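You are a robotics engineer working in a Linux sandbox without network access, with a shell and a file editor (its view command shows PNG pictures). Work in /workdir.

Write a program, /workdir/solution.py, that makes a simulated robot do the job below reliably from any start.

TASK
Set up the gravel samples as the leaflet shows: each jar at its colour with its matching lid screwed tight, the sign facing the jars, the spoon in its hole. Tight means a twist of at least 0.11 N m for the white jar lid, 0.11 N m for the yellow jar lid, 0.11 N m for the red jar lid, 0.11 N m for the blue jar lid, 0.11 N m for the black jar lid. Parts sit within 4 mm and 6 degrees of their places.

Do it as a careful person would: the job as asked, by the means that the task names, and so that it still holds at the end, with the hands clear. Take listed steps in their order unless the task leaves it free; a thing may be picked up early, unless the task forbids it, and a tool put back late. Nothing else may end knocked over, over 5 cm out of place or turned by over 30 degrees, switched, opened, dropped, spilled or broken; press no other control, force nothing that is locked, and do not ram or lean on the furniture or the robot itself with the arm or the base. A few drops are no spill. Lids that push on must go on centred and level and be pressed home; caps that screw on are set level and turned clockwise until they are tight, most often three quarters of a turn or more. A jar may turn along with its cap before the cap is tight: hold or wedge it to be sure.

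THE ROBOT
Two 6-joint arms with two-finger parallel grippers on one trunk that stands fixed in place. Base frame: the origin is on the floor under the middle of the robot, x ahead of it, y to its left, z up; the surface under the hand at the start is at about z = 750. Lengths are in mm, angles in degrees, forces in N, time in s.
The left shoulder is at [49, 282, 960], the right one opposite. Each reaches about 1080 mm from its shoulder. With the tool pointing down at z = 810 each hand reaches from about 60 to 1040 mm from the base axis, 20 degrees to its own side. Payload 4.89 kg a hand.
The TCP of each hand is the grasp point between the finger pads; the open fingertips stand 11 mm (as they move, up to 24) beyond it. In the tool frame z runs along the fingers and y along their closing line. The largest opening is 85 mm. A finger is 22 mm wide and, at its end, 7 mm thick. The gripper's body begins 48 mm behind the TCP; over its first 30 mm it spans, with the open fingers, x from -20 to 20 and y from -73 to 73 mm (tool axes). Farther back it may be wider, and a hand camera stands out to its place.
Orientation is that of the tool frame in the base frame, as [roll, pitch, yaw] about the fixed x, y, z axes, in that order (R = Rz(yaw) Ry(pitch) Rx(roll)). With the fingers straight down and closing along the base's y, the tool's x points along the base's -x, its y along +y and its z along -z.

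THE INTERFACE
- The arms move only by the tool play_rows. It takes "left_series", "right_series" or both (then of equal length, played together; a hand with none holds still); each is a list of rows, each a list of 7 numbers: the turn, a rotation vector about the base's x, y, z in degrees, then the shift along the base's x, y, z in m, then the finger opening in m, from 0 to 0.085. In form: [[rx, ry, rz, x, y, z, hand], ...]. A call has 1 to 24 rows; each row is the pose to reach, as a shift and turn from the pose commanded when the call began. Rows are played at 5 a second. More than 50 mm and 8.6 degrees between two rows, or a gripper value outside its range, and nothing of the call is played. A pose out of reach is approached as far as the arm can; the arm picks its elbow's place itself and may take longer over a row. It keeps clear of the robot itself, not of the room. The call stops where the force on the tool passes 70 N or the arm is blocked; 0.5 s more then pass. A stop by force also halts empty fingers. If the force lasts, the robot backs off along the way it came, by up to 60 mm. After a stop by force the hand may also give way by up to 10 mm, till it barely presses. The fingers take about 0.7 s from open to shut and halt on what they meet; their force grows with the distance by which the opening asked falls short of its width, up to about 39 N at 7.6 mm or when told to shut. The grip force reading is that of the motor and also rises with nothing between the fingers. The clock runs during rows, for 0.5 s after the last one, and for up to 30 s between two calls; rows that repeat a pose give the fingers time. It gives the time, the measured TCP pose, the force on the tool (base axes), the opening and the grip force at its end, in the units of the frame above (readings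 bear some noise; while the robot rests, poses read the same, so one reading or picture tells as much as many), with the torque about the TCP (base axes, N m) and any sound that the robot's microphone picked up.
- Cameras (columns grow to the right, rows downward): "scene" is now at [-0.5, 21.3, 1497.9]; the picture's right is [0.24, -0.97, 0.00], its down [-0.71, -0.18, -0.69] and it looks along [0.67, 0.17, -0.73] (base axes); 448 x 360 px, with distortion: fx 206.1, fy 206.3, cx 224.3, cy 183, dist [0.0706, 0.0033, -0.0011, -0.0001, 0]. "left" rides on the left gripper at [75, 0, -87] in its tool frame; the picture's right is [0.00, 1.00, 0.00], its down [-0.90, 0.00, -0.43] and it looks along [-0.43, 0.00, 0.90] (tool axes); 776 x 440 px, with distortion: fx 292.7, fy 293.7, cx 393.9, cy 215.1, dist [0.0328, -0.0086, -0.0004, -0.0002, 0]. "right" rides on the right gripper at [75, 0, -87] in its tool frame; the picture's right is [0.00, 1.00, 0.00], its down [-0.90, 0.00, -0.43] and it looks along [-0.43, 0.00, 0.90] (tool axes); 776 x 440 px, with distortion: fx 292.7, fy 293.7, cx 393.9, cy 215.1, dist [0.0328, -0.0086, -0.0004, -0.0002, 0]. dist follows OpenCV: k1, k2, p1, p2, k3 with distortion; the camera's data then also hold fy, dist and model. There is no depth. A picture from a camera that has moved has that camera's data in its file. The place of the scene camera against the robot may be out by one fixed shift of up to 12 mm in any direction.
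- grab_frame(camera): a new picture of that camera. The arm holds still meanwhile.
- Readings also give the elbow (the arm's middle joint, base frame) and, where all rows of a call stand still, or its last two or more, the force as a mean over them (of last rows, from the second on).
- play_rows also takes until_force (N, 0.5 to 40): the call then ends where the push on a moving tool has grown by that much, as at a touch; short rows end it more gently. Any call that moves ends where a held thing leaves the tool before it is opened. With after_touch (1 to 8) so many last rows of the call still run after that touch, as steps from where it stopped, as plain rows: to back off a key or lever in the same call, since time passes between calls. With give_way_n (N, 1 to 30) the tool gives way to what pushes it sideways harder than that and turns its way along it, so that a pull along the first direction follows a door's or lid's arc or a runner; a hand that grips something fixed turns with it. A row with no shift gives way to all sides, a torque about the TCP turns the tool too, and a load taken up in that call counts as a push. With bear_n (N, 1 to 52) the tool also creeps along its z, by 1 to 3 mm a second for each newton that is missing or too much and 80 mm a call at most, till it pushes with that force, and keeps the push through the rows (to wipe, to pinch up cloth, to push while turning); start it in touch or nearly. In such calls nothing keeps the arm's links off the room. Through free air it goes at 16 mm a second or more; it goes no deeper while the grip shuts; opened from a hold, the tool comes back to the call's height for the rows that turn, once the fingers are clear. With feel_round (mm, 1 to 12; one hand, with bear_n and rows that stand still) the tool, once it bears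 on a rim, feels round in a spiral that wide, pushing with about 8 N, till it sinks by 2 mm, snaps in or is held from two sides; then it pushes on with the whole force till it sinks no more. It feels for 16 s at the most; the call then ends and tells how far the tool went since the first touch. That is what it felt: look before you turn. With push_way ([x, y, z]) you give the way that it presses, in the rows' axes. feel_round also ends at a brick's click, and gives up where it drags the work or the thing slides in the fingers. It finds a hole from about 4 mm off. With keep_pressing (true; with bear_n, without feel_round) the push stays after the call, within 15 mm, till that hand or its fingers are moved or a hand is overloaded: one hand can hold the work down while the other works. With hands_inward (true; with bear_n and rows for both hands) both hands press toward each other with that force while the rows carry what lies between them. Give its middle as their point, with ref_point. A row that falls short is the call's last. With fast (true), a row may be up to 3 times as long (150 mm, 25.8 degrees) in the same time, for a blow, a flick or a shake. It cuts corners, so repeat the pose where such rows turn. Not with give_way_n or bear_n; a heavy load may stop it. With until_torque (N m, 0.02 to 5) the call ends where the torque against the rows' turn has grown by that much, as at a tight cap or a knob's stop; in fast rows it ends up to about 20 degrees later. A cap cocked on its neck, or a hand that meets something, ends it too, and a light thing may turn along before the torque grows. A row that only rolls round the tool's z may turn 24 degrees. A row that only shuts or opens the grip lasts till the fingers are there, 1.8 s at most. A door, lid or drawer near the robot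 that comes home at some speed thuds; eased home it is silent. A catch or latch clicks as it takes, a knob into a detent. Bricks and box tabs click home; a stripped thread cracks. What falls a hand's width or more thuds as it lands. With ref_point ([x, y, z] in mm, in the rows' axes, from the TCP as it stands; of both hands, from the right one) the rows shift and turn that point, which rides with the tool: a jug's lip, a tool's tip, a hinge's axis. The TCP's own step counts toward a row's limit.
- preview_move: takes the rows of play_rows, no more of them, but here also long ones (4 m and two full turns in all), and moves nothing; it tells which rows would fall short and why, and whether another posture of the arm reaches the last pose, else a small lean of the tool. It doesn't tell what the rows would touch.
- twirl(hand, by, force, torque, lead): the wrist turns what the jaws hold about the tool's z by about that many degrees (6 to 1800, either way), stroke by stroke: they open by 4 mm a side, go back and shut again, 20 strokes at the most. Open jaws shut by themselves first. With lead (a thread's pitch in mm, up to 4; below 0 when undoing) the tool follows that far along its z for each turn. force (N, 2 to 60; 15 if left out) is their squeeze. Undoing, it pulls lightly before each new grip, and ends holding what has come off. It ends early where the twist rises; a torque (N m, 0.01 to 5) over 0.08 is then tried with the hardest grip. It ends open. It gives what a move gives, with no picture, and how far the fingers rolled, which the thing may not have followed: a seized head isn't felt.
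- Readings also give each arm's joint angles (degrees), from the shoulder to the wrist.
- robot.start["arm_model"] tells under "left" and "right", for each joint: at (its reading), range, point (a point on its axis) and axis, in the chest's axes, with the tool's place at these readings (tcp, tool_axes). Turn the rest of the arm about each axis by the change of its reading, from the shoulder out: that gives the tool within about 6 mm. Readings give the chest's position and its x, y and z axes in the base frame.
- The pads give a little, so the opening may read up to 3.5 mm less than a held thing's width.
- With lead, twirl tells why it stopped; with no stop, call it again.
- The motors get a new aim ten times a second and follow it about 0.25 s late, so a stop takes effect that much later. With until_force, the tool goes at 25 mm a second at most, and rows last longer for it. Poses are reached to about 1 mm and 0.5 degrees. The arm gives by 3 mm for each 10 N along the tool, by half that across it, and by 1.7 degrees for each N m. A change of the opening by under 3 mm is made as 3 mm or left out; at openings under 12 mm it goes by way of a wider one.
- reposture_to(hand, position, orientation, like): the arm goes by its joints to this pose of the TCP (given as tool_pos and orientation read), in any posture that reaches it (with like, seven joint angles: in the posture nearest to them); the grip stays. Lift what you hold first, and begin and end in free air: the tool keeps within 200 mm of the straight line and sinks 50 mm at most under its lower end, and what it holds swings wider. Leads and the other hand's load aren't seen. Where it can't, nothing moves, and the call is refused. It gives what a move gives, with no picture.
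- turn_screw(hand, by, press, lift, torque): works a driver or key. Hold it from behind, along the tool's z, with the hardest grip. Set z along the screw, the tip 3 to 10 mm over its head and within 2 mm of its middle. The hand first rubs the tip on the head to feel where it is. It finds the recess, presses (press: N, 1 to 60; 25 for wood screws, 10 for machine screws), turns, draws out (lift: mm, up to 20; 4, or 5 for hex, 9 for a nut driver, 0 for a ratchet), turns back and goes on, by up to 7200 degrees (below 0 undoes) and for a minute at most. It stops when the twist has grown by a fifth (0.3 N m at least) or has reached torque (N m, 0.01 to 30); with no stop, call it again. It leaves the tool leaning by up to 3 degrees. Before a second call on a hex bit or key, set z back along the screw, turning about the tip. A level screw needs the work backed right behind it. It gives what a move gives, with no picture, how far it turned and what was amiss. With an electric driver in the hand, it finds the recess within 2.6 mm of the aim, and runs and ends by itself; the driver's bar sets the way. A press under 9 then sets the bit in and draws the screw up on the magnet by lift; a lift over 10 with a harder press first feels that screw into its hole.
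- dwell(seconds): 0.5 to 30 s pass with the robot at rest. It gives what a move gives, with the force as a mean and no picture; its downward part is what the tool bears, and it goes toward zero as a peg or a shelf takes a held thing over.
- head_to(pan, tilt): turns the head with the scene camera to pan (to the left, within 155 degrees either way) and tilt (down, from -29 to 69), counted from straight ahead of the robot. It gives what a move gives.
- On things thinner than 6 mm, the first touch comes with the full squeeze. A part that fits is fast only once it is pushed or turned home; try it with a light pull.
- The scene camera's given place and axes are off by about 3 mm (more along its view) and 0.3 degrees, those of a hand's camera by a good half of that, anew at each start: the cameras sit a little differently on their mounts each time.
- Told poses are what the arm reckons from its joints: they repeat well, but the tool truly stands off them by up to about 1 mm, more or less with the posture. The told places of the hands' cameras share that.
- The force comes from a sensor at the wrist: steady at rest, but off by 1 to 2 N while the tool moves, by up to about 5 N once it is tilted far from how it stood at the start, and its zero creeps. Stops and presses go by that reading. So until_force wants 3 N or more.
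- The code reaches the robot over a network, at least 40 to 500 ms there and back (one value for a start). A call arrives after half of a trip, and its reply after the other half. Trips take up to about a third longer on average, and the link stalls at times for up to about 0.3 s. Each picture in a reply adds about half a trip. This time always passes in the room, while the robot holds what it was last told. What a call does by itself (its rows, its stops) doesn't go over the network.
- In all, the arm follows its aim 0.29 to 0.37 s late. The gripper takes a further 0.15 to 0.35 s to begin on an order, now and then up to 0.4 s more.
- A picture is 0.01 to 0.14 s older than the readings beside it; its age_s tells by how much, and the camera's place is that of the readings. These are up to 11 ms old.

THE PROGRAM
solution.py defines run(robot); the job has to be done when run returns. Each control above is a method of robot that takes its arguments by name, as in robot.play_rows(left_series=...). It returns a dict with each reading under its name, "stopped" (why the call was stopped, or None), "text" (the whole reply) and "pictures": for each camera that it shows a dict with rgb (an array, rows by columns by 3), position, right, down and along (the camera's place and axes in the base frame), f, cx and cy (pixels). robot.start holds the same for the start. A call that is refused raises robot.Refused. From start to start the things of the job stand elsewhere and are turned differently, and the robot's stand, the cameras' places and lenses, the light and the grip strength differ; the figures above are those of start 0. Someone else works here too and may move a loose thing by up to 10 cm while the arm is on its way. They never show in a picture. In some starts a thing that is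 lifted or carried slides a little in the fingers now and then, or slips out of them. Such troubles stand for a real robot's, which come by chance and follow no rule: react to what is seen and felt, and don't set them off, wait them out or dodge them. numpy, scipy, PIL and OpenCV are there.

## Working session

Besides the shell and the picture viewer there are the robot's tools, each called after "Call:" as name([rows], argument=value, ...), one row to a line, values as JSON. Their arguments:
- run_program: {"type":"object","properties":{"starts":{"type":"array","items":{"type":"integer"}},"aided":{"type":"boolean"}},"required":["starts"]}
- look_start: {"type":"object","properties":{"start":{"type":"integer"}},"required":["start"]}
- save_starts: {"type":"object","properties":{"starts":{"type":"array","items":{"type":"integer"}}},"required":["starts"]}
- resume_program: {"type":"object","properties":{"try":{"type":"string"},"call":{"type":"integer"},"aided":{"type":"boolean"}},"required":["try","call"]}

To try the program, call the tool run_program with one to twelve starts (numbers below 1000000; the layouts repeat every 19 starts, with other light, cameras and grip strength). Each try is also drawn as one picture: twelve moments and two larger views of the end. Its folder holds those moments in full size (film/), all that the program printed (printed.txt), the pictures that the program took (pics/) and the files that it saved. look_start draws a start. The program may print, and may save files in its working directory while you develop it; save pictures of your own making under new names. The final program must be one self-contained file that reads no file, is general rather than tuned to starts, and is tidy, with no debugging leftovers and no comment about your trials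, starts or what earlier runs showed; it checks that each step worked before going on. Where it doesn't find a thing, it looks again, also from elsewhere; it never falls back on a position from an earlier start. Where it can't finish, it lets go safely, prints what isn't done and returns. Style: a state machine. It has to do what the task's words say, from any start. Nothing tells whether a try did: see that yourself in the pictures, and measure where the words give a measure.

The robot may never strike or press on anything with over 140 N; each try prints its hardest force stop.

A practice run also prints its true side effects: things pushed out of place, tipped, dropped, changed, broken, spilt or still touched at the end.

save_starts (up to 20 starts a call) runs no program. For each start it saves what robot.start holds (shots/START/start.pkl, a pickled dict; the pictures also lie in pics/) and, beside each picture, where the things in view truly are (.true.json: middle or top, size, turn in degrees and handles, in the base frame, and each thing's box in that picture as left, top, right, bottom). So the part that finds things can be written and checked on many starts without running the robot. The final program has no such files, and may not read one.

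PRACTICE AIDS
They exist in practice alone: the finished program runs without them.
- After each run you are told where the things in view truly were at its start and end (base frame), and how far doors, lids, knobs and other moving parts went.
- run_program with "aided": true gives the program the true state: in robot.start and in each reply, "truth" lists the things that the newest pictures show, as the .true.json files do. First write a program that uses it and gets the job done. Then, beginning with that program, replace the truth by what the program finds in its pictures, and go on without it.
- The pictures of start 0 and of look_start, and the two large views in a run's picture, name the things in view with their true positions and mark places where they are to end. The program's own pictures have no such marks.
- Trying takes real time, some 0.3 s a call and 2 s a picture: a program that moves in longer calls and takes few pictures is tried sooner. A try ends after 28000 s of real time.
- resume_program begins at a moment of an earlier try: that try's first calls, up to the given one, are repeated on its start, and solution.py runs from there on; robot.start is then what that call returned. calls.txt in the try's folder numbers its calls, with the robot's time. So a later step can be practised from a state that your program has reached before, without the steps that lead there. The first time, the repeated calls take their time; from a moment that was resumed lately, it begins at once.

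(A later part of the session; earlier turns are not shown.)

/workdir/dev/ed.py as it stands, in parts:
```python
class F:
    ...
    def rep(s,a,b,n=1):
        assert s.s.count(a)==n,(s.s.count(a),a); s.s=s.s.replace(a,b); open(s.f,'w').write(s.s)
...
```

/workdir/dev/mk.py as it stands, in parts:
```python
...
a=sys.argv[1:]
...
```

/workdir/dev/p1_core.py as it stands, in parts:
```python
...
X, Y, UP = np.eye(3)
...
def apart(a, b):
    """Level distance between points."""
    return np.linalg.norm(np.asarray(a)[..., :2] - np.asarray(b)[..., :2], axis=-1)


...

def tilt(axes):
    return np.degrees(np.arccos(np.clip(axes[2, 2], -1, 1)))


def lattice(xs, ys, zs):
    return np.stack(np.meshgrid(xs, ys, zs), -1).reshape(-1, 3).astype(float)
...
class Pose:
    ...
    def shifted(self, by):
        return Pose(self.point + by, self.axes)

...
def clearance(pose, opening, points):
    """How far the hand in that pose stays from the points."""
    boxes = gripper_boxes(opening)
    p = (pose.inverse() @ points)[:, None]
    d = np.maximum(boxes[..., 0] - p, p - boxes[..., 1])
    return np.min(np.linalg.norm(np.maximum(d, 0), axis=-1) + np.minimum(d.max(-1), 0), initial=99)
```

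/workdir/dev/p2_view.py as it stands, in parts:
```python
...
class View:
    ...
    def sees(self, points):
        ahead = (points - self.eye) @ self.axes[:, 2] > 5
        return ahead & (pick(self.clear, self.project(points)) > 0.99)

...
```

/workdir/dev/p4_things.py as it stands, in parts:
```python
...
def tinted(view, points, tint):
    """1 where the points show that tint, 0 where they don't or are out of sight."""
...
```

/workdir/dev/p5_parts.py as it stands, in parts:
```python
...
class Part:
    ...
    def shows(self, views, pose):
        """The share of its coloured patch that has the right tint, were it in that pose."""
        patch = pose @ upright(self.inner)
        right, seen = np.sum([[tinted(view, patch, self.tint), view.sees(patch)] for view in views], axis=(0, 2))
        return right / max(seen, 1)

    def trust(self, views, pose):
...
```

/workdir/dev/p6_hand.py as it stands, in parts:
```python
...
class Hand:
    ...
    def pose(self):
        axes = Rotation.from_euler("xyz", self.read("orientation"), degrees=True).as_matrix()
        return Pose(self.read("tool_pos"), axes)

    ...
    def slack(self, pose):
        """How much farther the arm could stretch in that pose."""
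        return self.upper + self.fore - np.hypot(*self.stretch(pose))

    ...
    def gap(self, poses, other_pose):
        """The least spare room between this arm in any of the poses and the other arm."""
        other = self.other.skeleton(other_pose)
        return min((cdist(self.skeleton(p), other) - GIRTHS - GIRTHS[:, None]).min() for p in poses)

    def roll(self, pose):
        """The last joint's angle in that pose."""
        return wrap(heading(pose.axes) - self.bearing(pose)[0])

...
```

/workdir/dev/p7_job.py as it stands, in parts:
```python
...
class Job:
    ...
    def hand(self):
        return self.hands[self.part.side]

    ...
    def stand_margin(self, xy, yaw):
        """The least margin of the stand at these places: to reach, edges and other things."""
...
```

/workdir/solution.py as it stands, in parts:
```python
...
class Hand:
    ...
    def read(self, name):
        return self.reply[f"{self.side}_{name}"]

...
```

```bash
cd /workdir && sed -n 900,1473p solution.py
```

```text
    def run(self):
        state = self.survey
        while state:
            try:
                state = state()
            except (Trouble, self.robot.Refused) as trouble:
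                print(f"{state.__name__} ({self.part.name if self.part else 'stand'}): {trouble}")
                state = None if state == self.finish else self.recover

    @property
    def hand(self):
        return self.hands[self.part.side]

    @property
    def watcher(self):
        return self.hand.other

    # ------------------------------------------------------------ states: the stand

    def survey(self):
        """Find the stand, the trays, the parts and the table's front edge."""
        for side, hand in self.hands.items():
            wide = self.scout(hand)
            tray, _ = find_tray(wide, self.stand[:2] + [0, 280 * hand.sign])
            near = hand.look_at(at(tray, TRAY_Z), 340, -25 * hand.sign * self.tries)
            self.trays[side], met = find_tray(near, tray[:2])
            if met < 0.35:
                raise Trouble(f"no tray on the {side}")
            for part in self.loose(side):
                part.pose = self.find(part, [wide, near])
            if side == "left":
                hand.park()
        if self.table is None:
            between = np.mean(list(self.trays.values()), axis=0)
            table, met = find_table_edge(hand.look_at(at(between, TABLE_Z) - 70 * X, 400, 90), between)
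            if met < 0.5:
                raise Trouble("the table's edge doesn't show")
            self.table = table
        hand.park()
        return self.arrange

    def arrange(self):
        """Bring the stand to where both hands can work on it, unless it is there."""
        goal = self.best_stand_frame()
        if self.stand_margin(self.stand[:2], self.stand[2]) > min(self.stand_margin(goal[:2], goal[2]) - 12, 10):
            return self.gauge
        self.count_try()
        hand, grasp = self.plan_stand_grip(goal)
        hand.travel(hand.within_reach(grasp.at_height(TRAVEL_Z + 20)), opening=80.0)
        before, self.stand = self.stand, self.find_stand(hand.look())
        if apart(before, self.stand) > 8 or abs(wrap(before[2] - self.stand[2])) > 3:
            hand.park()
            return self.arrange
        grasp = stand_pose(self.stand) @ stand_pose(before).inverse() @ grasp
        hand.move(grasp.shifted(70 * UP), grasp.shifted(26 * UP))
        before, self.stand = self.stand, self.find_stand(hand.look())
        if apart(before, self.stand) > 4 or abs(wrap(before[2] - self.stand[2])) > 3:
            raise Trouble("it has moved")
        if not hand.move(grasp, step=4.0, until_force=5):
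            raise Trouble("the fingers didn't go into the wells")
        if abs(hand.grip(45.0) - 56.0) > 4:
            raise Trouble("the fingers didn't get hold of it")
        way = self.plan_stand_way(hand, grasp, goal)
        hand.move(way[0], step=10.0)
        hand.move(*way[1:], step=20.0)
        hand.move(way[-1].shifted(-45 * UP), step=3.0, until_force=7)
        hand.unload()
        hand.grip(76.0)
        self.stand = goal
        self.stand = self.find_stand(hand.look_at(at(goal, STAND_Z), 300, heading(way[-1].axes)))
        hand.park()
        return self.arrange

    def gauge(self):
        """Learn how each camera sits on its hand, from looking at the stand from several sides."""
        for hand in self.hands.values():
            views = [hand.look_at(at(self.stand, STAND_Z), 240, -hand.sign * yaw, lean)
                     for yaw, lean in ((-50, 0), (40, 0), (130, 0), (60, 22))]
            frames = np.array([self.find_stand(view) for view in views])
            if apart(frames, frames[-1]).max() > 15:
                self.stand = frames[-1]
                raise Trouble("it moved while the cameras were gauged")
            hand.mount, self.stand = calibrate(views, frames)
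            hand.gain = hand.gain * np.mean([white_balance(v, self.stand) for v in views], axis=0)
            if min(fit([v], stand_shape, self.stand, [0.05] * 3, (2,))[1] for v in views) < 0.6:
                raise Trouble(f"the {hand.side} camera's views don't agree")
            hand.park()
        return self.choose

    # ------------------------------------------------------------ states: one part

    def choose(self):
        """Take up the next part in the leaflet's order."""
        self.part = next((part for part in self.parts if not part.done), None)
        if self.part is None:
            return self.inspect
        self.watch()
        return self.check if self.part.placed else self.locate

    def hunt(self):
        """Look for the part afresh, from other sides each time."""
        self.count_try()
        hand, tray = self.hand, self.trays[self.part.side]
        swing = 25 * (self.part.tries % 3)
        views = [hand.look_at(at(tray, TRAY_Z), 360, -hand.sign * (yaw - swing), lean)
                 for yaw, lean in ((20, 15), (90, 0))]
        tray, met = find_tray(views[-1], tray[:2])
        if met > 0.35:
            self.trays[hand.side] = tray
        self.part.pose = None
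        for part in self.loose(hand.side):
            part.pose = self.find(part, views) or part.pose
        return self.locate if self.part.pose else self.check

    def locate(self):
        """Measure the part from close by."""
        part, hand = self.part, self.hand
        if part.pose is None:
            return self.hunt
        if isinstance(part, Flat):
            views = [hand.look_at(part.pose @ (60 * UP), 215, heading(part.pose.axes) + yaw, 38)
                     for yaw in (75, 125)]
        else:
            hand.travel(self.plan_grip().shifted(part.approach * UP), opening=part.opening)
            views = [hand.look()]
        rough = self.spot(part, views, part.pose.point)
        if rough is None:
            return self.hunt
        part.pose, met = part.refine(views, scatter(rough), part.standing_spread)
        return self.grasp if met > part.sure - 0.22 - 0.02 * part.tries else self.hunt

    def grasp(self):
        part, hand = self.part, self.hand
        grasp = self.plan_grip()
        above = grasp.shifted(part.approach * UP)
        if apart(above.point, hand.pose.point) > 20 or np.abs(above.axes - hand.pose.axes).max() > 0.1:
            hand.travel(above, opening=part.opening)
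        else:
            hand.move(above)
        if not hand.move(grasp, step=5.0, until_force=5):
            raise Trouble("the fingers met something on the way down")
        nominal = grasp.inverse() @ Pose(part.pose.point, yawed(heading(grasp.axes) + 180))
        hand.settle(part.pose.point, nominal.point)
        if isinstance(part, Round):
            pose, met = part.refine([hand.look()], [part.pose], part.standing_spread)
            if met < 0.5 - 0.02 * part.tries or apart(pose.point, part.pose.point) > 4:
                raise Trouble("it isn't between the fingers")
        if abs(hand.grip(part.squeeze) - part.width) > 2.4:
            raise Trouble(f"the fingers shut to {hand.read('grip_width')} mm")
        part.taken_at = hand.pose
        part.in_hand = Pose((hand.pose.inverse() @ part.pose.point) * [1, 0, 1] + hand.bias * Y, nominal.axes)
        hand.move(hand.pose.shifted(25 * UP), step=9.0)
        return self.carry

    def carry(self):
        """Bring the held part over its place."""
        part, hand = self.part, self.hand
        goal = self.plan_put(part.in_hand).shifted((CARRY_Z - part.rest) * UP)
        hand.travel(goal, over=goal.point[2] + (50 if self.sign.placed else 25), step=30.0)
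        return self.align

    def align(self):
        """See with both cameras where the stand is and how the part sits in the fingers."""
        part, hand = self.part, self.hand
        self.watch()
        self.check_hold()
        held = hand.pose @ part.in_hand
        own, other = hand.look(), self.watcher.look().without(hand.solids())
        seen = self.find_stand(other.without([held @ part.solid]))
        before, self.stand = self.stand, seen
        if apart(place(before, part.seat, 0), place(seen, part.seat, 0)) > 10:
            self.count_try()
            return self.carry
        bare = own.without([held @ part.solid, *self.solids(placed=True)])
        frame, met = fit([bare], stand_shape, seen, [2.0, 2.0, 0.1])
        if met > 0.35:
            other.eye = other.eye + place(frame, part.seat, 0) - place(seen, part.seat, 0)
            self.stand = frame
        views = [self.screened(view, held.point) for view in (own, other)]
        pose, met = part.refine(views, [held], part.held_spread)
        if met < part.sure:
            slid, slid_met = part.refine(views, slips(hand.pose, part.in_hand), part.held_spread)
            if slid_met > met + 0.15:
                pose, met = slid, slid_met
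        if met > 0.4:
            part.in_hand = hand.pose.inverse() @ pose
            hand.bias += 0.6 * (part.in_hand.point[1] - hand.bias)
        part.aim = place(self.stand, part.seat, part.rest)
        if isinstance(part, Lid):
            jar = self.jars[part.colour]
            pose, met = jar.refine([v.without([held @ part.solid]) for v in views],
                                   [self.seated(jar)], [0.7, 0.7, 0, 0, 0, 0])
            if met > 0.35 and apart(pose.point, part.aim) < 2.5:
                part.aim = at(pose.point, part.rest)
        return self.insert

    def insert(self):
        """Lower the part into its place, feeling round it where it meets the rim."""
        part, hand = self.part, self.hand
        put = self.plan_put(part.in_hand)
        put = put.shifted(part.aim - put @ part.in_hand.point)
        foot, rise = part.in_hand.point, part.entry - part.rest
        if not hand.move(put.shifted((CARRY_Z - part.rest - 4) * UP), put.shifted((rise + 13) * UP),
                         step=5.0, until_force=5):
            raise Trouble("it met something above its place")
        for offset in SPIRAL[:part.probes + 2 * part.tries]:
            hand.settle(part.aim + part.leeway * yawed(self.stand[2]) @ at(offset, 0.0), foot)
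            hand.touch_down(rise + 19)
            if isinstance(part, Jar) and not self.sunk():
                hand.feel_in()
            if isinstance(part, Lid) and self.depth() > 1.2:  # on the rim, a press would cock it
                hand.press(12)
            self.check_hold()
            if self.sunk():
                return self.release
            hand.nudge((8 + GIVE * hand.read("force")[2]) * UP)
        raise Trouble("it doesn't go in")

    def release(self):
        part, hand = self.part, self.hand
        hand.unload()
        for play in part.loosening:
            hand.grip(part.width + play)
        part.in_hand, part.placed = None, True
        if isinstance(part, Lid):
            hand.rise(28)
            return self.screw
        hand.rise(80)
        return self.check

    def screw(self):
        """Turn the lid on under the shut fingertips, whose press keeps the jar from turning along."""
        part = self.part
        above = Pose(at(part.aim, part.rest + LID_HEIGHT + TIP + 9), tool(0))
        part.side = max((self.hand, self.watcher), key=lambda hand: min(hand.slack(above), 12)).side
        hand = self.hand
        above = Pose(above.point, tool(hand.bearing(above)[0] + (STROKE + LAST_STROKE) / 2))
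        self.watch()
        hand.travel(above, over=CARRY_Z + 32, opening=0.0)
        for stroke in range(5):
            hand.settle(above.point)
            if not hand.touch_down(19):
                raise Trouble("it isn't on its jar")
            idle = hand.read("moment")[2]
            hand.twist(STROKE, 30 if stroke else 18, until_torque=TIGHT_TORQUE)
            if stroke and abs(hand.pose.point[2] - TIP - LID_HEIGHT - TIGHT_Z) < 3.5:
                # The hand swings back after a stop, so the last turn runs on till the fingertips slip.
                part.tight = hand.twist(LAST_STROKE, 36 + 2 * stroke) - idle > TIGHT_TORQUE
            hand.nudge((0.5 * max(hand.read("force")[2], 0.0) + 9) * UP)
            if part.tight:
                hand.rise(50)
                return self.check
            hand.move(above)
        raise Trouble("it doesn't get tight")

    def check(self):
        """See that the part sits in its place; where that is in doubt, with the other camera too."""
        part = self.part
        self.watch()
        view = self.watcher.look().without(self.hand.solids())
        self.stand, placed = self.find_stand(view), part.placed
        self.verify(part, [view])
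        if not part.done:
            self.watcher.park()
            facing = self.stand[2] + 90 + 15 * (part.tries % 3 - 1)
            view = self.hand.look_at(self.seated(part) @ (50 * UP), 260, facing, 35)
            self.stand, part.placed = self.find_stand(view), placed
            self.verify(part, [view])
        if part.done:
            return self.steady if self.sign.done else self.choose
        if not part.placed:
            return self.hunt
        self.count_try()
        if isinstance(part, Lid):
            part.aim = part.pose.point
            return self.screw
        part.placed = False
        return self.grasp

    def steady(self):
        """Look along the sign from above, and tip it upright if it leans far in its loose slot."""
        sign, hand = self.sign, self.hands[self.sign.side]
        hold = max((sign.nominal_hold(*hold).inverse() for hold in sign.holds),
                   key=lambda hold: min(hand.slack(self.seated(sign).shifted(50 * UP) @ hold), 10))
        hand.travel(self.seated(sign).shifted(50 * UP) @ hold, opening=40.0)
        view = hand.look()
        frame, met = fit([view.without(self.solids(placed=True))], stand_shape, self.stand, [2.0, 2.0, 0.1])
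        if met > 0.35:
            self.stand = frame
        overhang = sign.overhang(view, self.seated(sign))
        if abs(overhang) < MOST_OVERHANG or self.part.tries > 2:
            return self.choose
        self.count_try()
        around = self.seated(sign) @ Pose(-0.7 * np.sign(overhang) * Y) @ hold
        if not hand.move(around, step=5.0, until_force=4):
            raise Trouble("the fingers met the sign")
        hand.settle(around.point)
        for play in sign.righting:
            hand.grip(sign.width + play)
        return self.steady

    # ------------------------------------------------------------ states: the end, and trouble

    def inspect(self):
        """Look over the whole stand once more."""
        hand = self.hands["right"]
        self.hands["left"].park()
        views = [hand.look_at(at(self.stand, STAND_Z + 45), 270, self.stand[2] + 90 + yaw, 38)
                 for yaw in (25, -15)]
        self.stand = self.find_stand(views[0])
        for part in self.parts:
            self.verify(part, views)
        if all(part.done for part in self.parts):
            return self.finish
        self.count_try()
        hand.park()
        return self.choose

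    def recover(self):
        """Get clear, and go on from what the hand still holds."""
        owner = self.part or self
        owner.tries += 1
        if owner.tries > MOST_TRIES:
            return self.finish
        if self.part is None:
            for hand in self.hands.values():
                self.let_go(hand)
                hand.park()
            return self.inspect if any(part.placed for part in self.parts) else self.survey
        self.watcher.park()
        if self.part.in_hand is not None and self.hand.laden:
            return self.carry
        self.part.in_hand = None
        self.let_go(self.hand)
        return self.check if self.part.placed else self.hunt

    def finish(self):
        left = [part.name for part in self.parts if not part.done]
        print("Not done: " + ", ".join(left) if left else "All parts are in place.")
        for hand in self.hands.values():
            self.let_go(hand)
            hand.park()

    # ------------------------------------------------------------ helpers: handling

    def count_try(self):
        owner = self.part or self
        owner.tries += 1
        if owner.tries > MOST_TRIES:
            raise Trouble("too many tries")

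    def depth(self):
        """How far the held part's foot is below the rim of its place."""
        return self.part.entry - (self.hand.pose @ self.part.in_hand.point)[2]

    def sunk(self):
        return self.depth() > min(self.part.entry - self.part.rest, 5)

    def check_hold(self):
        if not self.hand.laden:
            raise Trouble("it slipped out of the fingers")

    def let_go(self, hand):
        """Set down what the hand holds, open it a little and rise."""
        if hand.laden:
            if self.part and self.part.in_hand:
                back = self.part.taken_at
                hand.travel(back.shifted(25 * UP), over=back.point[2] + 140, step=30.0)
                hand.move(back.shifted(-8 * UP), step=3.0, until_force=5)
                self.part.in_hand = None
            elif not self.part:
                hand.move(hand.pose.at_height(STAND_Z - 10), step=3.0, until_force=7)
            hand.unload()
            hand.grip(min(hand.read("grip_width") + 14, 85.0))
        hand.rise(max(TRAVEL_Z - hand.pose.point[2], 1.0))

    def watch(self):
        """Put the free hand where its camera has the part's place in view, out of the other's way."""
        part, hand, watcher = self.part, self.hand, self.watcher
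        put = self.plan_put(part.in_hand or part.nominal_hold(0))
        poses = [put.shifted(rise * UP) for rise in (0, 50, 100)]
        if isinstance(part, Lid):
            poses += [Pose(put.point, tool(yaw)) for yaw in range(0, 360, 45)]
        if part.pose and not part.placed:
            poses += hand.between(poses[2], Pose(at(part.pose.point, TRAVEL_Z - 60), put.axes), 100.0)
        facing = np.clip(watcher.sign * (self.stand[2] + 90) - 12, -60, 0)
        options = []
        for aside in (0, 12, 24, 36):
            for back in (0, 20, 40, 70):
                post = watcher.vantage(place(self.stand, part.seat, STAND_Z + 40), 365 + back,
                                       watcher.sign * (facing - aside), 40)
                options.append((min(hand.gap(poses, post), 20 + 10 * part.tries) - 0.3 * aside - 0.2 * back, post))
        post = max(options, key=lambda option: option[0])[1]
        if np.linalg.norm(post.point - watcher.pose.point) > 12:
            watcher.travel(post, opening=85.0)

    # ------------------------------------------------------------ helpers: seeing

    def loose(self, side):
        return [part for part in self.parts if part.side == side and not part.placed]

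    def seated(self, part):
        z = TIGHT_Z if isinstance(part, Lid) else part.rest
        return Pose(place(self.stand, part.seat, z), yawed(self.stand[2]))

    def solids(self, placed):
        """The other parts' shapes: those on the stand, or those that aren't."""
        return [(self.seated(part) if placed else part.pose) @ part.solid for part in self.parts
                if part.placed == placed and (placed or part is not self.part and part.pose)]

    def screened(self, view, point):
        """The view without the parts on the stand that are nearer to it than the point."""
        return view.without([solid for solid in self.solids(placed=True)
                             if apart(solid.mean(0), point) > 30 and np.ptp(solid, axis=0).max() < 110
                             and apart(solid.mean(0), view.eye) < apart(point, view.eye)])

    def scout(self, hand):
        """A wide view that shows the stand; the camera's colours are balanced on its wood."""
        for ahead, aside, yaw in ((500, 190, 0), (420, 260, -15), (560, 120, -30), (380, 100, 15)):
            point = hand.base + [ahead + 15 * self.tries, -hand.sign * aside, 0]
            hand.travel(Pose(at(point, TABLE_Z + 380), tool(hand.sign * yaw, 20)), opening=85.0)
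            view = hand.look()
            frame, met = fit_stand(view, search_stand(view, [view.eye[0] + 340, 0], [400, 500]))
            if met > 0.6:
                gain = white_balance(view, frame)
                self.stand, hand.gain, view.rgb = frame, hand.gain * gain, view.rgb * np.float32(gain)
                return view
        raise Trouble("it is nowhere to be seen")

    def find_stand(self, view):
        """The stand's frame in this view, even if it has been moved."""
        load = [stand_pose(self.stand).inverse() @ solid for solid in self.solids(placed=True)]

        def fitted(guess):
            return fit_stand(view.without([stand_pose(guess) @ solid for solid in load]), guess)

        frame, met = fitted(self.stand)
        if met < 0.6:
            frame, met = max((frame, met), fitted(search_stand(view, self.stand[:2], 300)),
                             key=lambda found: found[1])
        if met < 0.45:
            raise Trouble("the stand doesn't show")
        return frame

    def spot(self, part, views, near=None):
        """The rough pose of a standing part, close to a point or else anywhere about its tray."""
        tray = self.trays[part.side]
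        area = grid(tray[:2], 250.0, 2.5) if near is None else grid(near[:2], 60.0, 2.0)
        score = cv2.blur(np.mean([part.search(view, area, tray[2]) for view in views], axis=0), (3, 3))
        if near is None:
            score -= 0.25 * (outside(tray, TRAY_HALF, area) > -15)
            score[(outside(self.stand, STAND_HALF, area) < 12) | (local(tray, area)[..., 1] > 135)] = 0
        else:
            score[apart(area, near) > 20] = 0
        xy = area.reshape(-1, 2)[score.argmax()]
        if score.max() < 0.2:
            return None
        return Pose(at(xy, TRAY_Z if outside(tray, TRAY_HALF, xy) < 0 else TABLE_Z), yawed(tray[2]))

    def find(self, part, views):
        """Where the part stands, if anywhere about its tray; the last view is the nearest."""
        rough = self.spot(part, views)
        if rough is None:
            return None
        pose, met = part.refine(views[-1:], scatter(rough), part.standing_spread)
        return pose if met > part.sure - 0.1 else rough

    def verify(self, part, views):
        """Note whether the views show the part at its place, and whether it is home there."""
        home = self.seated(part)
        views = [self.screened(view, home.point) for view in views]
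        pose, met = part.refine(views, [home, home.shifted(5 * UP)], part.seated_spread)
        part.placed = met > 0.3 if part.placed else met > 0.55 and part.shows(views, pose) > 0.2
        part.pose = pose if part.placed else None
        loose = isinstance(part, Lid) and not part.tight
        part.done = part.placed and abs(pose.point[2] - home.point[2]) < 3 and not loose

    # ------------------------------------------------------------ helpers: planning

    def obstacles(self):
        """Points on all that a hand has to miss."""
        rim = lattice(np.linspace(-1, 1, 15), [-1, 1], [0])[:, :2]
        rim = np.vstack([rim, rim[:, ::-1]])
        rims = [place(tray, TRAY_HALF * rim, RIM_Z) for tray in self.trays.values()]
        return np.vstack([*self.solids(True), *self.solids(False), *rims,
                          place(self.stand, STAND_HALF * rim, STAND_Z)])

    def plan_put(self, in_hand):
        """The tool's pose with the part in its place, the fingers clear of its neighbours."""
        part, hand = self.part, self.hand
        seat = place(self.stand, part.seat, part.rest)
        poses = [Pose(seat, yawed(self.stand[2] + yaw)) @ in_hand.inverse() for yaw in part.put_yaws]
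        return max(poses, key=lambda pose: min(self.room(pose), 15, 165 - abs(hand.roll(pose))))

    def room(self, pose):
        """The arm's slack with the part carried above that pose."""
        return self.hand.slack(pose.at_height(CARRY_Z + self.part.grip_height))

    def plan_grip(self):
        """The most upright grip that reaches the part and its place and misses all else."""
        part, hand, points = self.part, self.hand, self.obstacles()
        options = []
        for lean, along in part.holds:
            in_hand = part.nominal_hold(lean, along)
            later = self.room(self.plan_put(in_hand))
            for rank, yaw in enumerate(part.grip_yaws):
                pose = Pose(part.pose.point, yawed(heading(part.pose.axes) + yaw)) @ in_hand.inverse()
                gap = min(clearance(pose, part.opening, points), 12)
                margin = min(later, self.room(pose), 165 - abs(hand.roll(pose)), 4 * gap, 15)
                options.append((margin + 0.3 * gap - 0.1 * (lean + along) - 0.15 * rank, pose))
        return max(options, key=lambda option: option[0])[1]

    def stand_margin(self, xy, yaw):
        """The least margin of the stand at these places: to reach, edges and other things."""
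        xy, axes = np.asarray(xy)[..., None, :], yawed(yaw)[:2, :2]
        wells, rim = xy + np.array(list(WELLS.values())) @ axes.T, xy + STAND_BORDER @ axes.T
        left, right = self.hands.values()

        def slack(hand, seats, kind, swing, lean):
            return hand.slack(Pose(at(seats, CARRY_Z + kind.grip_height), tool(yaw + swing, lean)))

        margins = [np.maximum(slack(right, wells, Lid, 0, 0), slack(left, wells, Lid, 0, 0)),
                   slack(right, wells, Lid, 140, 20), slack(left, wells, Jar, 30, 24),
                   np.maximum(*(slack(right, xy + axes @ HOLE, Spoon, 180, lean) for lean in (0, 30))),
                   2 * local(self.table, rim)[..., 0] + 30]
        margins += [3 * outside(tray, TRAY_HALF, rim) - 9 for tray in self.trays.values()]
        margins += [3 * (apart(rim, part.pose.point) - 25) for part in self.parts if part.pose]
        if self.sign.pose:
            sign = np.array([*self.sign.pose.point[:2], heading(self.sign.pose.axes)])
            margins.append(outside(sign, [80, 0], wells) - 70)
        facing = 3 * (68 - abs(wrap(yaw + 90)))
        return np.minimum(np.min([m.min(-1) for m in margins], axis=0), facing)

    def best_stand_frame(self):
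        area = grid(np.mean(list(self.trays.values()), axis=0)[:2], [150, 90], 3.0).reshape(-1, 2)
        options = []
        for yaw in range(-150, -29, 3):
            score = (np.minimum(self.stand_margin(area, yaw), 36) - 0.05 * apart(area, self.hands["right"].base)
                     - 0.4 * abs(yaw + 90))
            options.append((score.max(), np.array([*area[score.argmax()], yaw])))
        return max(options, key=lambda option: option[0])[1]

    def plan_stand_grip(self, goal):
        point = stand_pose(self.stand) @ STAND_GRIP
        points = np.vstack(self.solids(False))
        options = []
        for hand in self.hands.values():
            for yaw in (self.stand[2] - 90, self.stand[2] + 90):
                for lean in (0, 4, 8, 12, 16):
                    pose = Pose(point, tool(yaw, lean))
                    end = stand_pose(goal) @ stand_pose(self.stand).inverse() @ pose
                    margin = min(hand.slack(pose.shifted(70 * UP)), hand.slack(end), 20,
                                 2 * clearance(pose, 80, points), *(4 * (172 - abs(hand.roll(p))) for p in (pose, end)))
                    options.append((margin - 0.3 * lean - 0.005 * abs(hand.roll(end) - hand.roll(pose)), hand, pose))
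        return max(options, key=lambda option: option[0])[1:]

    def plan_stand_way(self, hand, grasp, goal):
        """Tool poses that lift the stand, turn it where there is room and bring it over its goal."""
        in_hand = grasp.inverse() @ stand_pose(self.stand)
        start, end = (pose.shifted(30 * UP) for pose in (grasp, stand_pose(goal) @ in_hand.inverse()))
        tall = np.vstack([solid for solid in self.solids(False) if solid[:, 2].max() > STAND_Z])
        options = []
        for xy in grid(goal[:2] + [25, 0], [25, 75], 25.0).reshape(-1, 2):
            way = [start, *(Pose(at(xy, start.point[2]), p.axes) for p in (start, end)), end]
            poses = [p @ in_hand for a, b in zip(way, way[1:]) for p in hand.between(a, b, 20)]
            gaps = [outside(np.array([*p.point[:2], heading(p.axes)]), STAND_HALF, tall).min() for p in poses]
            cost = np.sum(np.minimum(np.subtract(gaps, 25), 0) ** 2)
            options.append((cost + apart(xy, start.point) + 1.1 * apart(xy, end.point), way))
        return min(options, key=lambda option: option[0])[1]


def run(robot):
    Job(robot).run()
```

```bash
cd /workdir && python3 - <<'E'
import ast,re,collections
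src=open('solution.py').read()
t=ast.parse(src)
names=set()
for n in ast.walk(t):
    if isinstance(n,(ast.FunctionDef,ast.ClassDef)): names.add(n.name)
    if isinstance(n,ast.Name) and isinstance(n.ctx,ast.Store): names.add(n.id)
    if isinstance(n,ast.Attribute) and isinstance(n.ctx,ast.Store): names.add(n.attr)
loads=collections.Counter()
for n in ast.walk(t):
    if isinstance(n,ast.Name) and isinstance(n.ctx,ast.Load): loads[n.id]+=1
    if isinstance(n,ast.Attribute) and isinstance(n.ctx,ast.Load): loads[n.attr]+=1
print('unused',[n for n in names if not loads[n]])
# unused locals / params per function
for f in ast.walk(t):
    if isinstance(f,ast.FunctionDef):
        st={n.id for n in ast.walk(f) if isinstance(n,ast.Name) and isinstance(n.ctx,ast.Store)}|{a.arg for a in f.args.args}
        ld={n.id for n in ast.walk(f) if isinstance(n,ast.Name) and isinstance(n.ctx,ast.Load)}
        u=st-ld-{'_','self'}
        if u: print(f.name,f.lineno,u)
for i,l in enumerate(src.splitlines(),1):
    if len(l)>110: print(i,len(l),l.strip()[:100])
print(re.findall(r'truth|open\(|imwrite|pickle',src))
E
cat dev/ed.py; cat dev/mk.py; cat dev/ends.py; ls runs | tail -15
```

```text
unused ['__matmul__', '_', 'tilt']
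shape 443 {'eye'}
trust 516 {'views', 'pose'}
search 534 {'yaw'}
plain 582 {'eye'}
513 113 right, seen = np.sum([[tinted(view, patch, self.tint), view.sees(patch)] for view in views], axis=(0
945 113 if self.stand_margin(self.stand[:2], self.stand[2]) > min(self.stand_margin(goal[:2], goal[2]) - 12,
1292 115 options.append((min(hand.gap(poses, post), 20 + 10 * part.tries) - 0.3 * aside - 0.2 * back, post))
1438 112 score = (np.minimum(self.stand_margin(area, yaw), 36) - 0.05 * apart(area, self.hands["right"].base)
1453 120 2 * clearance(pose, 80, points), *(4 * (172 - abs(hand.roll(p))) for p in (pose, end)))
1454 117 options.append((margin - 0.3 * lean - 0.005 * abs(hand.roll(end) - hand.roll(pose)), hand, pose))
[]
class F:
    def __init__(s,n):
        import glob; s.f=glob.glob(f'/workdir/dev/{n}*.py')[0]; s.s=open(s.f).read()
    def rep(s,a,b,n=1):
        assert s.s.count(a)==n,(s.s.count(a),a); s.s=s.s.replace(a,b); open(s.f,'w').write(s.s)
    def cut(s,a,b,new):
        assert s.s.count(a)==1,(s.s.count(a),a); i=s.s.index(a); k=s.s.index(b,i+1) if b else len(s.s); s.s=s.s[:i]+new+s.s[k:]; open(s.f,'w').write(s.s)
import sys,glob,pickle
# mk.py [final | run call [extra.py]]
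s=''.join(open(f).read() for f in sorted(glob.glob('/workdir/dev/p[0-9]_*.py')))
a=sys.argv[1:]
if a[:1]!=['final']:
    s+=open('/workdir/dev/hook.py').read()
    if a and not a[0].endswith('.py'):
        s+=f"_CALL={a[1]}\n_RESUME={pickle.load(open(f'/workdir/runs/{a[0]}/snaps.pkl','rb'))[int(a[1])]!r}\n"; a=a[2:]
    for f in a: s+=open(f).read()
compile(s,'s','exec'); open('/workdir/solution.py','w').write(s); print(len(s.splitlines()),'lines')
import sys,glob,pickle,numpy as np
np.set_printoptions(precision=0,suppress=True,linewidth=200)
def w(a): return (a+180)%360-180
for r in sys.argv[1:]:
    try: l=[x for x in open(r+'/log.txt') if x.startswith('END')][0]; m=pickle.load(open(r+'/meta.pkl','rb'))
    except Exception: print(r,'no END'); continue
    E=eval(l[4:])
    if not E: print(r,'no truth'); continue
    c,y,_=E['wooden sample stand']; a=np.radians(y); R=np.array([[np.cos(a),-np.sin(a)],[np.sin(a),np.cos(a)]])
    def loc(n,seat): return '%.0f,%.0f,%.0f t%d'%(*((np.array(E[n][0][:2])-c[:2])@R-seat),E[n][0][2],E[n][2])
    def tn(k):
        x=[x for x in m if x['state']=='align' and x['part']==k+' lid']
        if not x: return '-'
        T=x[-1]['truth']; L,J=f'{k} jar lid',f'{k} gravel jar'
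        return '%d'%(540+w(T[L]['yaw']-T[J]['yaw']-E[L][1]+E[J][1]-540))+('' if E[L][0][2]==825 else '@%d'%E[L][0][2])
    print(r.split('/')[-1],'sign',loc('gravel sign',[0,32]),'spoon',loc('green sample spoon',[108,32]),'turns',*[tn(k) for k in 'white yellow red blue black'.split()])
035_start57
036_start57
037_start57
038_start62
038_start63
038_start64
038_start65
038_start66
038_start67
038_start68
038_start69
038_start70
038_start71
038_start72
038_start76
```

```bash
cd /workdir && python3 - <<'E'
exec(open('dev/ed.py').read())
f=F('p1')
f.rep('''def tilt(axes):
    return np.degrees(np.arccos(np.clip(axes[2, 2], -1, 1)))


''','')
f=F('p5')
f.rep('''        right, seen = np.sum([[tinted(view, patch, self.tint), view.sees(patch)] for view in views], axis=(0, 2))
        return right / max(seen, 1)
''','''        right = sum(tinted(view, patch, self.tint).sum() for view in views)
        return right / max(sum(view.sees(patch).sum() for view in views), 1)
''')
f=F('p7')
f.rep('''        if self.stand_margin(self.stand[:2], self.stand[2]) > min(self.stand_margin(goal[:2], goal[2]) - 12, 10):
''','''        here, there = (self.stand_margin(frame[:2], frame[2]) for frame in (self.stand, goal))
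        if here > min(there - 12, 10):
''')
f.rep('''                options.append((min(hand.gap(poses, post), 20 + 10 * part.tries) - 0.3 * aside - 0.2 * back, post))
''','''                gap = min(hand.gap(poses, post), 20 + 10 * part.tries)
                options.append((gap - 0.3 * aside - 0.2 * back, post))
''')
f.rep('''        options = []
        for yaw in range(-150, -29, 3):
            score = (np.minimum(self.stand_margin(area, yaw), 36) - 0.05 * apart(area, self.hands["right"].base)
                     - 0.4 * abs(yaw + 90))
''','''        reach = apart(area, self.hands["right"].base)
        options = []
        for yaw in range(-150, -29, 3):
            score = np.minimum(self.stand_margin(area, yaw), 36) - 0.05 * reach - 0.4 * abs(yaw + 90)
''')
f.rep('''                    margin = min(hand.slack(pose.shifted(70 * UP)), hand.slack(end), 20,
                                 2 * clearance(pose, 80, points), *(4 * (172 - abs(hand.roll(p))) for p in (pose, end)))
                    options.append((margin - 0.3 * lean - 0.005 * abs(hand.roll(end) - hand.roll(pose)), hand, pose))
''','''                    rolls = np.array([hand.roll(pose), hand.roll(end)])
                    margin = min(hand.slack(pose.shifted(70 * UP)), hand.slack(end), 20,
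                                 2 * clearance(pose, 80, points), 4 * (172 - np.abs(rolls).max()))
                    options.append((margin - 0.3 * lean - 0.005 * np.ptp(rolls), hand, pose))
''')
import glob
for p in sorted(glob.glob('dev/p[0-9]_*.py')):
    s=open(p).read()
    print(p, repr(s[:12]), repr(s[-6:]))
E
```

```text
dev/p1_core.py '"""Set up th' '=99)\n\n'
dev/p2_view.py '\n# ---------' ', 20)\n'
dev/p3_stand.py '\n# ---------' 's=0)\n\n'
dev/p4_things.py '\n# ---------' '.0])\n\n'
dev/p5_parts.py '\n# ---------' ' 6])]\n'
dev/p6_hand.py '\n# ---------' '5.0)\n\n'
dev/p7_job.py '\n# ---------' 'run()\n'
```

```bash
cd /workdir && for p in dev/p2_view.py dev/p5_parts.py; do tail -c2 $p | xxd -p; [ "$(tail -c2 $p | xxd -p)" = "0a0a" ] || echo >> $p; done; python3 dev/mk.py final && grep -n -B3 '^# -----' solution.py | head -50; grep -n 'def tilt\|np.ptp(rolls)\|here, there' solution.py; awk 'length>110' solution.py | wc -l; diff -rq dev /tmp/dev_bak_038
```

```text
1474 lines
31-SQUARE = np.array([[-1, -1], [1, -1], [1, 1], [-1, 1]])
32-
33-
34:# ---------------------------------------------------------------- geometry
--
146-    return np.min(np.linalg.norm(np.maximum(d, 0), axis=-1) + np.minimum(d.max(-1), 0), initial=99)
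147-
148-
149:# ---------------------------------------------------------------- pictures
--
281-    return q, met / max(seen, 20)
282-
283-
284:# ---------------------------------------------------------------- seeing the stand
--
376-    return WOOD / np.median(view.colours(points[view.sees(points)]), axis=0)
377-
378-
379:# ---------------------------------------------------------------- seeing the other things
--
464-               best[1], [10.0, 0.1, 3.0])
465-
466-
467:# ---------------------------------------------------------------- the parts
--
672-            for x, drop, swing in sorted(ways, key=lambda way: np.abs(way) @ [2, 1, 6])]
673-
674-
675:# ---------------------------------------------------------------- the hands
--
867-        self.move(*self.way_to(Pose(at(self.base + 480 * X, TRAVEL_Z + 85), tool(0))), opening=85.0)
868-
869-
870:# ---------------------------------------------------------------- the job
943:        here, there = (self.stand_margin(frame[:2], frame[2]) for frame in (self.stand, goal))
1455:                    options.append((margin - 0.3 * lean - 0.005 * np.ptp(rolls), hand, pose))
0
Files dev/p1_core.py and /tmp/dev_bak_038/p1_core.py differ
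Files dev/p2_view.py and /tmp/dev_bak_038/p2_view.py differ
Files dev/p5_parts.py and /tmp/dev_bak_038/p5_parts.py differ
Files dev/p7_job.py and /tmp/dev_bak_038/p7_job.py differbash: xxd: command not found
bash: xxd: command not found
bash: xxd: command not found
bash: xxd: command not found
```

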